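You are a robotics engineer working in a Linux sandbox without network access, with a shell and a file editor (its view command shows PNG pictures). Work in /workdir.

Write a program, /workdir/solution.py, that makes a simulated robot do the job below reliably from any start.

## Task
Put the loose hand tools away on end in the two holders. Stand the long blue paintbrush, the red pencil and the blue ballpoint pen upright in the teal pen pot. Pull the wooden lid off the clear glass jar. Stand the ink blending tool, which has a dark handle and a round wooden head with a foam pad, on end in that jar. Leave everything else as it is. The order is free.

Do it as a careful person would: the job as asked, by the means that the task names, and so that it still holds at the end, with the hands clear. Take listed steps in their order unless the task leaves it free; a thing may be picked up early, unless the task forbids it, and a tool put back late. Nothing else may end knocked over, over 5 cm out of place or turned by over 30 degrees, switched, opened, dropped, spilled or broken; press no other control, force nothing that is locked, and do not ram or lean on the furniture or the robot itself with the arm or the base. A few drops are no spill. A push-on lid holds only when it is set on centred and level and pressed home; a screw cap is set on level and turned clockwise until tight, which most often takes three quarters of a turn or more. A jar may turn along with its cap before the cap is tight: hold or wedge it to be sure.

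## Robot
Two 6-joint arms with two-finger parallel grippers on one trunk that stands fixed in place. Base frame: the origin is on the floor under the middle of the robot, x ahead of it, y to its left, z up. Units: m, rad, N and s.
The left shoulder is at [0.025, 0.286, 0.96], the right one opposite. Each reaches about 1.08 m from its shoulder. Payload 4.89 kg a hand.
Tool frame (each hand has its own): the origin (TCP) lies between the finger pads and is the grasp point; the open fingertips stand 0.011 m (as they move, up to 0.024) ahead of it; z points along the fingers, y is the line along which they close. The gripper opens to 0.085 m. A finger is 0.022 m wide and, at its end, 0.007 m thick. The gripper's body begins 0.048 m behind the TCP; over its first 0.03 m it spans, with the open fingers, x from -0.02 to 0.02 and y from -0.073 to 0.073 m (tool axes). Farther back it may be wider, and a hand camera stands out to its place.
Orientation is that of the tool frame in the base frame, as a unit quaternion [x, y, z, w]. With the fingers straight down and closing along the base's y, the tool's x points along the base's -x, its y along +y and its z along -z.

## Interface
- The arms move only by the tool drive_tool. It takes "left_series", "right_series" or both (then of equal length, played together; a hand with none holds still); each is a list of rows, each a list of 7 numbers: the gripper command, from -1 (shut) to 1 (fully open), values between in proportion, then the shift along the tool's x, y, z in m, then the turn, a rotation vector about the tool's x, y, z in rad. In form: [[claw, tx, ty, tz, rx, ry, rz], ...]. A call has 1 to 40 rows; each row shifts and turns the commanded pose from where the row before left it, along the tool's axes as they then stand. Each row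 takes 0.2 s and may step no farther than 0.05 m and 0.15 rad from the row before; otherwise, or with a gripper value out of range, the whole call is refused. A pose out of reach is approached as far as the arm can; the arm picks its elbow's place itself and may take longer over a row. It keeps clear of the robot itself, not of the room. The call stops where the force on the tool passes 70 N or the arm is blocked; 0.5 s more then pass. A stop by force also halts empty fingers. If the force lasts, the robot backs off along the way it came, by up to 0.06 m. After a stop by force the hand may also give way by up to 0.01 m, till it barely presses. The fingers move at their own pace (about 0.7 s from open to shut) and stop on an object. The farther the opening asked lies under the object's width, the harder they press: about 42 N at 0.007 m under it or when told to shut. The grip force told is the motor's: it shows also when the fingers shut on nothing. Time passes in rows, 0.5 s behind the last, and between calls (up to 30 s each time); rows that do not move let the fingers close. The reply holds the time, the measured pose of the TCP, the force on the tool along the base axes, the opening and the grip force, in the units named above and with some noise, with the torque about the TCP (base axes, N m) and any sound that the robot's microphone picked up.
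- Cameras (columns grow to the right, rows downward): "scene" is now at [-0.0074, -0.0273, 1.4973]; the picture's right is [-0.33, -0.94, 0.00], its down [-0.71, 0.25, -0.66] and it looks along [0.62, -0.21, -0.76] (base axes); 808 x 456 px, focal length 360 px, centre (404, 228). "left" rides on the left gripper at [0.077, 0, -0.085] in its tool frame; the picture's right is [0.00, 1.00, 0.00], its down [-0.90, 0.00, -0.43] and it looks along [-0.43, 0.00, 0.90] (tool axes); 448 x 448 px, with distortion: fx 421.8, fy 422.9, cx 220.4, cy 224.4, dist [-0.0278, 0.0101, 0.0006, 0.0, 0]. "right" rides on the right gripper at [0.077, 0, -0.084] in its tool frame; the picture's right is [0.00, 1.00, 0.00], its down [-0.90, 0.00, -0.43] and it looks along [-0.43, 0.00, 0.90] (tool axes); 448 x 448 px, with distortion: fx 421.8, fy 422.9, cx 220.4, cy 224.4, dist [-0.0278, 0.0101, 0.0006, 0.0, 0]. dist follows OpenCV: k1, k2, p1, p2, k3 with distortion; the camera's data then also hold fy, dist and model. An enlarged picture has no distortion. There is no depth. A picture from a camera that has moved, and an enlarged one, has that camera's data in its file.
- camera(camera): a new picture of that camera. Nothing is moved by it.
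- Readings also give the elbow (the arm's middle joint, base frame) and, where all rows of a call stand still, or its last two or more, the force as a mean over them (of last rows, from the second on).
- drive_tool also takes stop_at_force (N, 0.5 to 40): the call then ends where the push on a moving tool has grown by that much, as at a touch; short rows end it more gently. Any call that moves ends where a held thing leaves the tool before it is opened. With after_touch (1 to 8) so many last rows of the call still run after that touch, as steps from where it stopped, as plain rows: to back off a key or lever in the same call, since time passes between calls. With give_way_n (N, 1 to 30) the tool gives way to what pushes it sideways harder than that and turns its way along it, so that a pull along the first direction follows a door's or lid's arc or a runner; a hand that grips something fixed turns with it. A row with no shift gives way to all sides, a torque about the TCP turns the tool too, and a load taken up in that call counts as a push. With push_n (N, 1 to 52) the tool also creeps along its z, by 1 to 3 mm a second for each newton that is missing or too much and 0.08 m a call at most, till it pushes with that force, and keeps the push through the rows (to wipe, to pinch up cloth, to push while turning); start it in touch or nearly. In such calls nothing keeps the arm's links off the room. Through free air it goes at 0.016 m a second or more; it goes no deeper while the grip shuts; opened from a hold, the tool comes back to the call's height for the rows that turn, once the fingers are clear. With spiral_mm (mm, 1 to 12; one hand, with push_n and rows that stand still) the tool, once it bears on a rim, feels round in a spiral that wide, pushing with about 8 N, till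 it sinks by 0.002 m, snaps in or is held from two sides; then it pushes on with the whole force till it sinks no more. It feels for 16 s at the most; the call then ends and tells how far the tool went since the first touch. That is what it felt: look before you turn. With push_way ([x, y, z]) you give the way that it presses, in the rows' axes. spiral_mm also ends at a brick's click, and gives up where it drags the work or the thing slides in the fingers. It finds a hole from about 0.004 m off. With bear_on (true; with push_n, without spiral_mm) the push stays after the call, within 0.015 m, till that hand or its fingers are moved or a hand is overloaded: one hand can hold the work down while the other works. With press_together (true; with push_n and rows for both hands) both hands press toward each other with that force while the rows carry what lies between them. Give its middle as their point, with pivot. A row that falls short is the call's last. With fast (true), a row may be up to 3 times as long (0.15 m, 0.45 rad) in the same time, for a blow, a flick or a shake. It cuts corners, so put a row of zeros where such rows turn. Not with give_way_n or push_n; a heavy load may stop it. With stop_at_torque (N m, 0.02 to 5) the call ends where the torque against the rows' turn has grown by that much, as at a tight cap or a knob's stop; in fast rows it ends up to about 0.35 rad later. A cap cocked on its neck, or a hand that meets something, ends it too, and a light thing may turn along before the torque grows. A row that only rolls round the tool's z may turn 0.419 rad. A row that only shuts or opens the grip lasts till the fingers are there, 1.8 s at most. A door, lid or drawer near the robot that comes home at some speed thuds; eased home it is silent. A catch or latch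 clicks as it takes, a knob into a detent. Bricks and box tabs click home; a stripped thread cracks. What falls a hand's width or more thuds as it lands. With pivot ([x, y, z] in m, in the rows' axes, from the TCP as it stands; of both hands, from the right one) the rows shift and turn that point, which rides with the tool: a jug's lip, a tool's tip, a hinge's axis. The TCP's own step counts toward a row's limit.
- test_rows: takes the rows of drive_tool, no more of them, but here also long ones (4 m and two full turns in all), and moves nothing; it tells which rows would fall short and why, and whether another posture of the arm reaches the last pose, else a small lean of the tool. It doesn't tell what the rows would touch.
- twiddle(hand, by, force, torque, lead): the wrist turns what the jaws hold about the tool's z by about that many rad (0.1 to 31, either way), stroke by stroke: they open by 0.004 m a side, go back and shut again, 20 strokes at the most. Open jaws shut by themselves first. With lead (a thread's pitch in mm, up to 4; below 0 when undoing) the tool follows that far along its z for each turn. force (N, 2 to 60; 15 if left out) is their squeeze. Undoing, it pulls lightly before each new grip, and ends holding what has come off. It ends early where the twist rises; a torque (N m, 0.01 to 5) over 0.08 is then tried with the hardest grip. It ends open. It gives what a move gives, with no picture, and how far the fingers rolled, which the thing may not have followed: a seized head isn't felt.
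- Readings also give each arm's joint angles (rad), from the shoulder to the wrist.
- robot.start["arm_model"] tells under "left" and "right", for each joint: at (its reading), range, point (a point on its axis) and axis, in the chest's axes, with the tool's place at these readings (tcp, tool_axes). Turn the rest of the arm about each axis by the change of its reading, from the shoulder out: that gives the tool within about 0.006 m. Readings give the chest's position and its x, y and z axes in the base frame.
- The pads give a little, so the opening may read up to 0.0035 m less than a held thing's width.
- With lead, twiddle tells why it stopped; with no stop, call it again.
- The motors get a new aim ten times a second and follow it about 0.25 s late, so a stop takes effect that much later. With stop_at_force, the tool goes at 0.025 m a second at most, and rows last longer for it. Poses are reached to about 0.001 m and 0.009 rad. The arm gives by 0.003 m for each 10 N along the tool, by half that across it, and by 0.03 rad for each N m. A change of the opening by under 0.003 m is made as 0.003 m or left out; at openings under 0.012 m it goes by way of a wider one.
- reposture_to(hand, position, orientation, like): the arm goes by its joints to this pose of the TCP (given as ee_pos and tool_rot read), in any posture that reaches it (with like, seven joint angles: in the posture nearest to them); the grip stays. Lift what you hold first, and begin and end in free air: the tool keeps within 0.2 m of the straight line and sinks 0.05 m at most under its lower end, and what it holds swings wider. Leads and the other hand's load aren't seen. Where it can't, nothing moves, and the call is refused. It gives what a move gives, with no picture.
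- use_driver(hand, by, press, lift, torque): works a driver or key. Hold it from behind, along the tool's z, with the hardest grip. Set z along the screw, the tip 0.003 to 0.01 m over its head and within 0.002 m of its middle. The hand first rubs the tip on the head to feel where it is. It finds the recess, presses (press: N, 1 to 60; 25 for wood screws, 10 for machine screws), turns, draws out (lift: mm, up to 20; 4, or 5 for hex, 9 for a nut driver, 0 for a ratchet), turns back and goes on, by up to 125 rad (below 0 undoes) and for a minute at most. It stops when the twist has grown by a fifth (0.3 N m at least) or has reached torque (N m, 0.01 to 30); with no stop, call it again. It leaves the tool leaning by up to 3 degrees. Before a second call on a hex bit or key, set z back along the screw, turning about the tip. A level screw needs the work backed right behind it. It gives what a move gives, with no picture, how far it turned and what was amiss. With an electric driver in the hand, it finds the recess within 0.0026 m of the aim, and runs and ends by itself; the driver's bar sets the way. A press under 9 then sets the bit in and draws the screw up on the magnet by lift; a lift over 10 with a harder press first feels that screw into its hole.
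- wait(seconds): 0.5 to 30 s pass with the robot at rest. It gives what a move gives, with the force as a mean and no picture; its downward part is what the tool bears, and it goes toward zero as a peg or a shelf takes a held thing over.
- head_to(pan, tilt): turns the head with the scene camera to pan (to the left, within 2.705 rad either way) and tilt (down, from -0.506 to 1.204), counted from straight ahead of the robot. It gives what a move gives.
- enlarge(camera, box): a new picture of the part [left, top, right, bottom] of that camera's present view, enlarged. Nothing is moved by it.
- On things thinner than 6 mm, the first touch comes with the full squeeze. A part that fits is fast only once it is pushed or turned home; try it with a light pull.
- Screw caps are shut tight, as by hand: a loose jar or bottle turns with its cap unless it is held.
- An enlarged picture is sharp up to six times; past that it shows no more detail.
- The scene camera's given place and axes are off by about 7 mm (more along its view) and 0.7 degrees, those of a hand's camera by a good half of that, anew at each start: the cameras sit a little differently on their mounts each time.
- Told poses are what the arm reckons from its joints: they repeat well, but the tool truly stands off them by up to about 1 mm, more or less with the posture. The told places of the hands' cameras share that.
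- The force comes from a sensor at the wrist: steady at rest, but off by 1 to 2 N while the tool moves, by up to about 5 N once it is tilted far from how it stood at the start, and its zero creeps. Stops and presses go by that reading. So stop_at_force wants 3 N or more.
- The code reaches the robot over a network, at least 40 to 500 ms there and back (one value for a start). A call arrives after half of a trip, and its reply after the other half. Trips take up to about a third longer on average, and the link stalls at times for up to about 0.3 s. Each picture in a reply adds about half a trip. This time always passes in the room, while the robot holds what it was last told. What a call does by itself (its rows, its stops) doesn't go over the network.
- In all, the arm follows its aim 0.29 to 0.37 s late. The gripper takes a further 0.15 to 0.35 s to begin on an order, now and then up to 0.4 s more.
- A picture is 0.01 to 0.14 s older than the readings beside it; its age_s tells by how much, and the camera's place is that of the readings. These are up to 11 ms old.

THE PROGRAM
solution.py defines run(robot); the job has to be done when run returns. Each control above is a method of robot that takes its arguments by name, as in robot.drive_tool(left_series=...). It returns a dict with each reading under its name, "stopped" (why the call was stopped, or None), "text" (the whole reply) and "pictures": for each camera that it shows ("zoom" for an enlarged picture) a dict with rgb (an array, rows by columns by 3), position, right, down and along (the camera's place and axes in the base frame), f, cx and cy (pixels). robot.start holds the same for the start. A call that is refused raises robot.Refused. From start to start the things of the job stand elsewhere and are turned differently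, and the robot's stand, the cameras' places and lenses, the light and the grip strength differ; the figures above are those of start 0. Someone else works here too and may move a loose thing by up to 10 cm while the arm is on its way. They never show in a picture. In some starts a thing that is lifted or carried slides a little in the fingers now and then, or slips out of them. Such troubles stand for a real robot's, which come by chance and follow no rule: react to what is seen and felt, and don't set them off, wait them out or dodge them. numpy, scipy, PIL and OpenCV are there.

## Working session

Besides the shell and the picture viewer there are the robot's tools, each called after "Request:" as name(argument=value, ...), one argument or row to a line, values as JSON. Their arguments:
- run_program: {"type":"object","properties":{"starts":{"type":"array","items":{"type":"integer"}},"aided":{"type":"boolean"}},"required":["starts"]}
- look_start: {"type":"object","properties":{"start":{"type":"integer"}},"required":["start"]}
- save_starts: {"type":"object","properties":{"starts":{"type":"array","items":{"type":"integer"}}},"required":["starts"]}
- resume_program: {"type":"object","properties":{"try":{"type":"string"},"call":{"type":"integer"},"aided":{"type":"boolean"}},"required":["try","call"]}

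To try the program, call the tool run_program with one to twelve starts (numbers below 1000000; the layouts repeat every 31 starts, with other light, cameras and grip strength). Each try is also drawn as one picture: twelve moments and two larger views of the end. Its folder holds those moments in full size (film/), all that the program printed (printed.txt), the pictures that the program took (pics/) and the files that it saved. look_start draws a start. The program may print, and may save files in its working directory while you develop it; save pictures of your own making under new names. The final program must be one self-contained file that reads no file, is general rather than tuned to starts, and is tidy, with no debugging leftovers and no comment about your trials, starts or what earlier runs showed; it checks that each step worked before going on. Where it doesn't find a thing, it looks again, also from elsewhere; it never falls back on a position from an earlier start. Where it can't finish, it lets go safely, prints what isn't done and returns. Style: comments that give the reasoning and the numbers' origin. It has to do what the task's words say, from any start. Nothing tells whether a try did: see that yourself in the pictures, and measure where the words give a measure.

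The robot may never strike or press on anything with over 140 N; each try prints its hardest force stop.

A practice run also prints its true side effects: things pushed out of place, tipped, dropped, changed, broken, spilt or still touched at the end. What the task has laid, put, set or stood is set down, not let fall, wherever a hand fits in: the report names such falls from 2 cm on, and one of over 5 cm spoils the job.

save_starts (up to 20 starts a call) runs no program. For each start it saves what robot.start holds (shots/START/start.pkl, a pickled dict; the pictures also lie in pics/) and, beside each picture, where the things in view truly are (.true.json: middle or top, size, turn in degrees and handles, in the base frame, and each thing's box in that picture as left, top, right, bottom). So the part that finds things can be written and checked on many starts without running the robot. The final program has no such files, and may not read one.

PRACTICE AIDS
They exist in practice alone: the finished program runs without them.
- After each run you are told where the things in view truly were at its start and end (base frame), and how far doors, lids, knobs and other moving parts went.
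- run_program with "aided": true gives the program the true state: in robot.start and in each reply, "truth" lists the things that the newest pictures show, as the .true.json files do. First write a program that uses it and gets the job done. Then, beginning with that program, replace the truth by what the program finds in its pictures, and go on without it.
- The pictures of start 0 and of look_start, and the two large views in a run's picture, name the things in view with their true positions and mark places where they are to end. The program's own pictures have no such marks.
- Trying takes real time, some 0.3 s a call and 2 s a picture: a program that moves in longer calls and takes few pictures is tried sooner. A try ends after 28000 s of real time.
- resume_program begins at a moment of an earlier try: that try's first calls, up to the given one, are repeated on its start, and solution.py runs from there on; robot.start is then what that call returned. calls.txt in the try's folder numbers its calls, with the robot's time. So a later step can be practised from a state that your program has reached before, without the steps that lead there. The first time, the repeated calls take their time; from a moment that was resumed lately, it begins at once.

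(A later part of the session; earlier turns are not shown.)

```bash
cd /workdir && cat src/30_motion.py && cat dev/xl2.py dev/x2.py
```

```text
# ---------------------------------------------------------------------------------------------
# The room as the planner knows it, and the moves through it.
# ---------------------------------------------------------------------------------------------

TABLE = 0.76            # height of the table top
CLUTTER = 0.05          # the mallet, the tallest thing near the bare strip, is 0.04 m high


class Room:
    """The table and what stands or lies on it."""

    def __init__(self):
        self.edge = 0.5             # x of the table's front edge; the survey measures it
        self.bare = None            # a Map of the distance to whatever is not bare table
        self.cans = {}              # upright cylinders by name: centre, radius, height
        self.rods = {}              # capsules by name: two ends and a radius

    def forget(self, name):
        self.cans.pop(name, None)
        self.rods.pop(name, None)

    def table_gap(self, centres):
        ahead, above = self.edge - centres[..., 0], centres[..., 2] - TABLE
        outside = np.hypot(np.maximum(ahead, 0), np.maximum(above, 0))
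        return outside + np.minimum(np.maximum(ahead, above), 0)

    def things_gap(self, centres, ignore=()):
        gap = np.full(centres.shape[:-1], 1.0)
        for name, (middle, radius, height) in self.cans.items():
            if name not in ignore:
                beside, above = flat_distance(centres, middle) - radius, centres[..., 2] - TABLE - height
                outside = np.hypot(np.maximum(beside, 0), np.maximum(above, 0))
                gap = np.minimum(gap, outside + np.minimum(np.maximum(beside, above), 0))
        for name, (a, b, radius) in self.rods.items():
            if name not in ignore:
                gap = np.minimum(gap, segment_distance(centres, a, b) - radius)
        return gap

    def clutter_gap(self, centres):
        """The height over things that are not modelled one by one."""
        if self.bare is None:
            return np.full(centres.shape[:-1], 1.0)
        above = np.maximum(centres[..., 2] - TABLE - CLUTTER, 0)
        beside = np.where(centres[..., 0] < self.edge + 0.05, 1.0, self.bare.at(centres))
        return np.hypot(beside, above)

    def free_radius(self, points, ignore=()):
        """How far these points of the table are from its edge and from everything on it."""
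        points = np.array(points, float)
        points[..., 2] = TABLE + 0.005
        gap = np.minimum(self.things_gap(points, ignore), points[..., 0] - self.edge)
        return gap if self.bare is None else np.minimum(gap, self.bare.at(points))


class Rig:
    """Both arms: their readings, what they hold, and planned moves."""

    ROW_SHIFT, ROW_TURN, MOST_ROWS = 0.045, 0.135, 40     # a tenth under drive_tool's limits
    MARGIN = 0.025                                        # kept to the room on free moves

    def __init__(self, robot, room):
        self.robot, self.room = robot, room
        self.reading = robot.start
        chest = np.array(robot.start["chest position"])
        self.arms = {hand: Arm(robot.start["arm_model"][hand], chest) for hand in HANDS}
        self.asked = {hand: self.width(hand) for hand in HANDS}       # the opening asked for
        self.load = {hand: np.zeros((0, 4)) for hand in HANDS}        # held thing, as spheres
        self.random = np.random.default_rng(0)

    def pose(self, hand):
        pose = np.eye(4)
        pose[:3, :3] = Rotation.from_quat(self.reading[hand + "_tool_rot"]).as_matrix()
        pose[:3, 3] = self.reading[hand + "_ee_pos"]
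        return pose

    def joints(self, hand):
        return np.array(self.reading[hand + "_joint angles"])[[0, 1, 3, 4, 5, 6]]

    def width(self, hand):
        return min(self.reading[hand + "_grip_width"], FULL_OPENING)

    def force(self, hand):
        return np.array(self.reading[hand + "_wrist_force"])

    def body(self, hand):
        """The spheres of an arm as it stands, with what it holds."""
        on_tool = np.vstack([gripper_spheres(self.width(hand)), self.load[hand]])
        return self.arms[hand].spheres(self.joints(hand), on_tool)

    def clearance(self, hand, q, opening=None, load=None, ignore=(), low=False, other=True):
        """The least gap between the arm at these joint angles and anything else.

        `low` is for poses in which the fingers and the load are meant to be at the table.
        """
        load = self.load[hand] if load is None else load
        gripper = gripper_spheres(self.width(hand) if opening is None else opening)
        centres, radii = self.arms[hand].spheres(q, np.vstack([load, gripper]))
        first = len(load) + FINGER_SPHERES if low else 0
        gap = np.min(self.room.things_gap(centres, ignore) - radii, -1)
        ground = np.minimum(self.room.table_gap(centres), self.room.clutter_gap(centres)) - radii
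        gap = np.minimum(gap, ground[..., first:].min(-1))
        # The trunk and head lie within 0.2 m of the base's z; only the upper arm comes nearer.
        trunk = np.linalg.norm(centres[..., :2], axis=-1) - radii - 0.2
        gap = np.minimum(gap, trunk[..., :len(load) + len(gripper)].min(-1))
        if other:
            gap = np.minimum(gap, spheres_gap(centres, radii, *self.body(OTHER[hand])))
        return gap

    def assess(self, hand, poses, **how):
        """Joint angles and clearance for poses; the clearance is -1 where out of reach."""
        q, reachable = self.arms[hand].inverse(poses)
        gap = np.full(reachable.shape, -1.0)
        if reachable.any():
            gap[reachable] = self.clearance(hand, q[reachable], **how)
        return q, gap

    def drive(self, hand, rows, **options):
        """Play rows of shift and turn at the opening asked for. Returns why they were stopped."""
        claw = float(np.clip(2 * self.asked[hand] / FULL_OPENING - 1, -1, 1))
        rows = [[claw] + [float(value) for value in row] for row in rows]
        for first in range(0, len(rows), self.MOST_ROWS):
            series = {hand + "_series": rows[first:first + self.MOST_ROWS]}
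            self.reading = self.robot.drive_tool(**series, **options)
            if self.reading["stopped"]:
                return self.reading["stopped"]
        return None

    def follow(self, hand, path, pace=1.0, **options):
        """Go along a path of poses that starts where the hand is, easing in and out."""
        places, turns = path[:, :3, 3], Rotation.from_matrix(path[:, :3, :3])
        steps = np.maximum(np.linalg.norm(np.diff(places, axis=0), axis=1) / self.ROW_SHIFT,
                           (turns[:-1].inv() * turns[1:]).magnitude() / self.ROW_TURN) / pace
        along = np.concatenate([[0], np.cumsum(steps + 1e-9)])
        weights = [0.3, 0.7] + [1.0] * max(int(np.ceil(along[-1] - 2)), 0) + [0.7, 0.3]
        marks = np.concatenate([[0], np.cumsum(weights)]) / sum(weights) * along[-1]
        marks = np.minimum(marks, along[-1])
        places = np.stack([np.interp(marks, along, column) for column in places.T], -1)
        turns = Slerp(along, turns)(marks)
        back = turns[:-1].inv()
        rows = np.hstack([back.apply(np.diff(places, axis=0)), (back * turns[1:]).as_rotvec()])
        return self.drive(hand, rows, **options)

    def line(self, hand, goal, pace=1.0, **options):
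        return self.follow(hand, straight(self.pose(hand), goal), pace, **options)

    def grip(self, hand, opening):
        """Drive the fingers toward an opening and return the width that they stop at."""
        self.asked[hand] = opening
        self.drive(hand, np.zeros((2, 6)))
        return self.width(hand)

    def detours(self, hand, start, goal):
        """Joint-space via points to try, the shortest ways first."""
        arm = self.arms[hand]
        yield []

        def raised(q, by):
            pose = arm.forward(q)
            inward = unit((arm.base - pose[:3, 3]) * [1, 1, 0])
            for draw_in in (0.0, 0.05, 0.12):
                via, reachable = arm.inverse(shifted(pose, by * UP + draw_in * inward))
                if reachable:
                    return [via]
            return []

        for by in (0.05, 0.1, 0.16, 0.24):
            first, last = raised(start, by), raised(goal, by)
            yield from (raised((start + goal) / 2, by), first, last, first + last)
        for attempt in range(300):
            spread = (0.15 + attempt / 400) * np.array([0.6, 0.5, 0.6, 1, 1, 1])
            via = start + self.random.uniform(0.2, 0.8) * (goal - start) + self.random.normal(0, spread)
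            via = np.clip(via, arm.limits[:, 0], arm.limits[:, 1])
            by = self.random.choice([0.03, 0.08, 0.15])
            yield raised(start, by) + [via] + raised(goal, by)

    def route(self, hand, goal, ignore=()):
        """A path of poses to the goal that keeps clear, or None."""
        arm = self.arms[hand]
        start, end = arm.inverse(self.pose(hand))[0], arm.inverse(goal)
        if not end[1]:
            return None
        ends = np.array([start, end[0]])
        at_ends = self.clearance(hand, ends, ignore=ignore)
        for tried, vias in enumerate(self.detours(hand, *ends)):
            corners = [ends[0], *vias, ends[1]]
            q = np.vstack([np.linspace(a, b, int(np.abs(b - a).max() / 0.025) + 2)[:-1]
                           for a, b in zip(corners, corners[1:])] + [ends[1:]])
            path = arm.forward(q)
            # A load stays over the table if it can, so that a slip does not lose it.
            if len(self.load[hand]) and tried < 150:
                ahead = to_base(path, self.load[hand][:, :3].mean(0))[:, 0]
                if ahead.min() < min(self.room.edge + 0.04, ahead[0], ahead[-1]) - 0.005:
                    continue
            # Close to its ends a path may be as tight as they are.
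            gone = np.linalg.norm(path[:, None, :3, 3] - path[[0, -1], :3, 3], axis=-1)
            need = np.minimum(self.MARGIN, np.min(at_ends + 0.15 * gone, axis=1)) - 0.003
            if np.all(self.clearance(hand, q, ignore=ignore) >= need):
                return path
        return None

    def travel(self, hand, goal, pace=1.0, ignore=()):
        """Go to a pose through free air."""
        path = self.route(hand, goal, ignore)
        if path is None:
            raise Trouble(f"no clear way for the {hand} arm")
        stopped = self.follow(hand, path, pace)
        if stopped:
            raise Trouble(f"the {hand} arm was stopped: {stopped}")
        miss = np.linalg.norm(self.pose(hand)[:3, 3] - goal[:3, 3])
        if miss > 0.02:
            raise Trouble(f"the {hand} arm fell {miss:.2f} m short")


def spheres_gap(centres, radii, other_centres, other_radii):
    """The least gap between each set of spheres in a stack and one other set."""
    squared = (dot(centres, centres)[..., None] + dot(other_centres, other_centres)
               - 2 * centres @ other_centres.T)
    return np.min(np.sqrt(np.maximum(squared, 0)) - radii[:, None] - other_radii, axis=(-1, -2))


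import pickle,time
np.set_printoptions(precision=4, suppress=True, linewidth=160)
class XX:
    def __init__(s,robot):
        s.robot=robot; s.room=Room(); s.rig=Rig(robot,s.room); s.T={}
        s.note(robot.start)
        s.room.edge=s.c('ink blending tool')[0]-0.185
        s.room.cans['pot']=(s.c('teal pen pot'),0.04,0.098); s.room.cans['jar']=(s.c('glass storage jar'),0.04,0.11)
    def note(s,r):
        for t in r.get('truth') or []: s.T[t['name']]=t
        return r
    def c(s,n): return np.array(s.T[n]['centre'])
    def say(s,h,tag=''):
        r=s.rig.reading
        print(tag,h,r[h+'_ee_pos'],'F',r[h+'_wrist_force'],'Fo',r[OTHER[h]+'_wrist_force'],'w',r[h+'_grip_width'],r[h+'_grasp_force'],'t',r['clock'],r['stopped'],[l for l in r['text'].split('\n') if 'sound' in l or 'hear' in l])
    def cam(s,h,name):
        r=s.note(s.robot.camera(camera=h)); pickle.dump((r,s.rig.reading),open(name+'.pkl','wb')); return r
    def zoom(s,p,name,half=0.15,show=()):
        cam=s.scene
        d=p-cam['position'];z=d@cam['along'];u=cam['cx']+cam['f']*(d@cam['right'])/z;v=cam['cy']+cam['f']*(d@cam['down'])/z
        k=cam['f']*half/z
        box=[int(max(u-k*1.77,0)),int(max(v-k,0)),int(min(u+k*1.77,808)),int(min(v+k,456))]
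        r=s.note(s.robot.enlarge(camera='scene',box=box)); pickle.dump((r,s.rig.reading),open(name+'.pkl','wb'))
        for n in show: print('   true',n,{k:v for k,v in s.T[n].items() if k in('centre','yaw','tilt','foot_top_z')})
    def head(s,pan=-0.1,tilt=0.8):
        s.rig.reading=s.robot.head_to(pan=pan,tilt=tilt); s.scene=s.robot.camera(camera='scene')['pictures']['scene']
    def park(s,h):
        sd=1 if h=='left' else -1
        s.rig.travel(h,downward(np.array([0.53,sd*0.49,1.1]),sd*0.4))
def run(robot):
    x=XX(robot); rig=x.rig
    x.park('left');x.park('right');x.head()
    jar=x.c('lid'); spot=np.array([0.66,-0.17,0])
    az=np.radians(5); d=heading(az); tau=np.radians(15)
    zt=np.cos(tau)*d-np.sin(tau)*UP
    side=make_pose(np.array([spot[0],spot[1],TABLE+0.048])-0.005*d,-np.cross(UP,d),zt)
    print(side, rig.assess('left',np.array([side,backed(side,0.08)]),ignore=['jar']))
    yaw=az+np.pi-0.7
    top=downward(np.array([jar[0],jar[1],0.870]),yaw)
    print(rig.assess('right',top[None],ignore=['jar']))
    rig.travel('right',shifted(top,0.06*UP)); x.say('right','hover'); x.cam('right','hover')
    print(rig.line('right',top,0.3,stop_at_force=8)); x.say('right')
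    rig.grip('right',0); x.say('right','grip')
    x.room.forget('jar')
    up=shifted(top,0.015*UP); rig.line('right',up,0.2); x.say('right','up')
    top2=downward(np.array([spot[0],spot[1],0.870]),yaw)
    rig.line('right',shifted(top2,0.015*UP),0.4); x.say('right','carried')
    rig.line('right',top2,0.1); x.say('right','down')
    x.room.cans['jar']=(spot,0.04,0.11)
    rig.travel('left',backed(side,0.09)); x.say('left','pre'); x.cam('left','pre')
    print(rig.line('left',side,0.3,stop_at_force=10)); x.say('left','in'); x.cam('left','in')
    x.zoom(spot+[0,0,0.85],'z1',0.2,['lid','glass storage jar'])
    rig.grip('left',0); x.say('left','grip')
    for k in range(12):
        print(rig.drive('right',[[0,0,-0.0015,0,0,0]]*1)); x.say('right','pull')
    print(rig.reading['text'])
    x.zoom(spot+[0,0,0.85],'z2',0.12,['lid','glass storage jar'])
    rig.line('right',shifted(rig.pose('right'),0.03*UP),0.3); x.say('right','up');x.cam('right','lidheld');x.cam('left','sideopen')
    lay=downward(np.array([0.68,-0.38,0.870-0.084]),yaw)
    rig.line('right',shifted(lay,0.13*UP)); rig.line('right',shifted(lay,0.012*UP),0.5); x.say('right')
    print(rig.line('right',shifted(lay,-0.006*UP),0.03,stop_at_force=3)); x.say('right','laid')
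    rig.grip('right',0.085); rig.line('right',shifted(lay,0.15*UP),0.5); x.cam('right','lidlaid')
    rig.grip('left',0.085); rig.line('left',backed(side,0.09),0.3); x.cam('left','sideopen2'); x.park('left')
    x.zoom(spot+[0,0,0.85],'z3',0.15,['lid','glass storage jar'])
    for k,(h,yw) in enumerate([(0.2,0),(0.12,0),(0.06,0),(0.06,yaw)]):
        rig.travel('right',downward(np.array([spot[0],spot[1],0.854+h]),yw)); x.cam('right','open%d'%k)
    top3=downward(np.array([spot[0],spot[1],0.845]),yaw)
    print(rig.line('right',top3,0.3,stop_at_force=8)); x.say('right'); rig.grip('right',0); x.say('right','grip jar')
    rig.line('right',shifted(top3,0.015*UP),0.2); x.say('right','up'); x.cam('right','jarheld')
    top4=downward(np.array([jar[0],jar[1],0.845]),yaw)
    rig.line('right',shifted(top4,0.015*UP),0.4)
    print(rig.line('right',shifted(top4,-0.005*UP),0.03,stop_at_force=3)); x.say('right','down')
    rig.grip('right',0.085); rig.line('right',shifted(top4,0.1*UP),0.5); x.park('right')
    x.zoom(jar,'z4',0.2,['lid','glass storage jar'])
```

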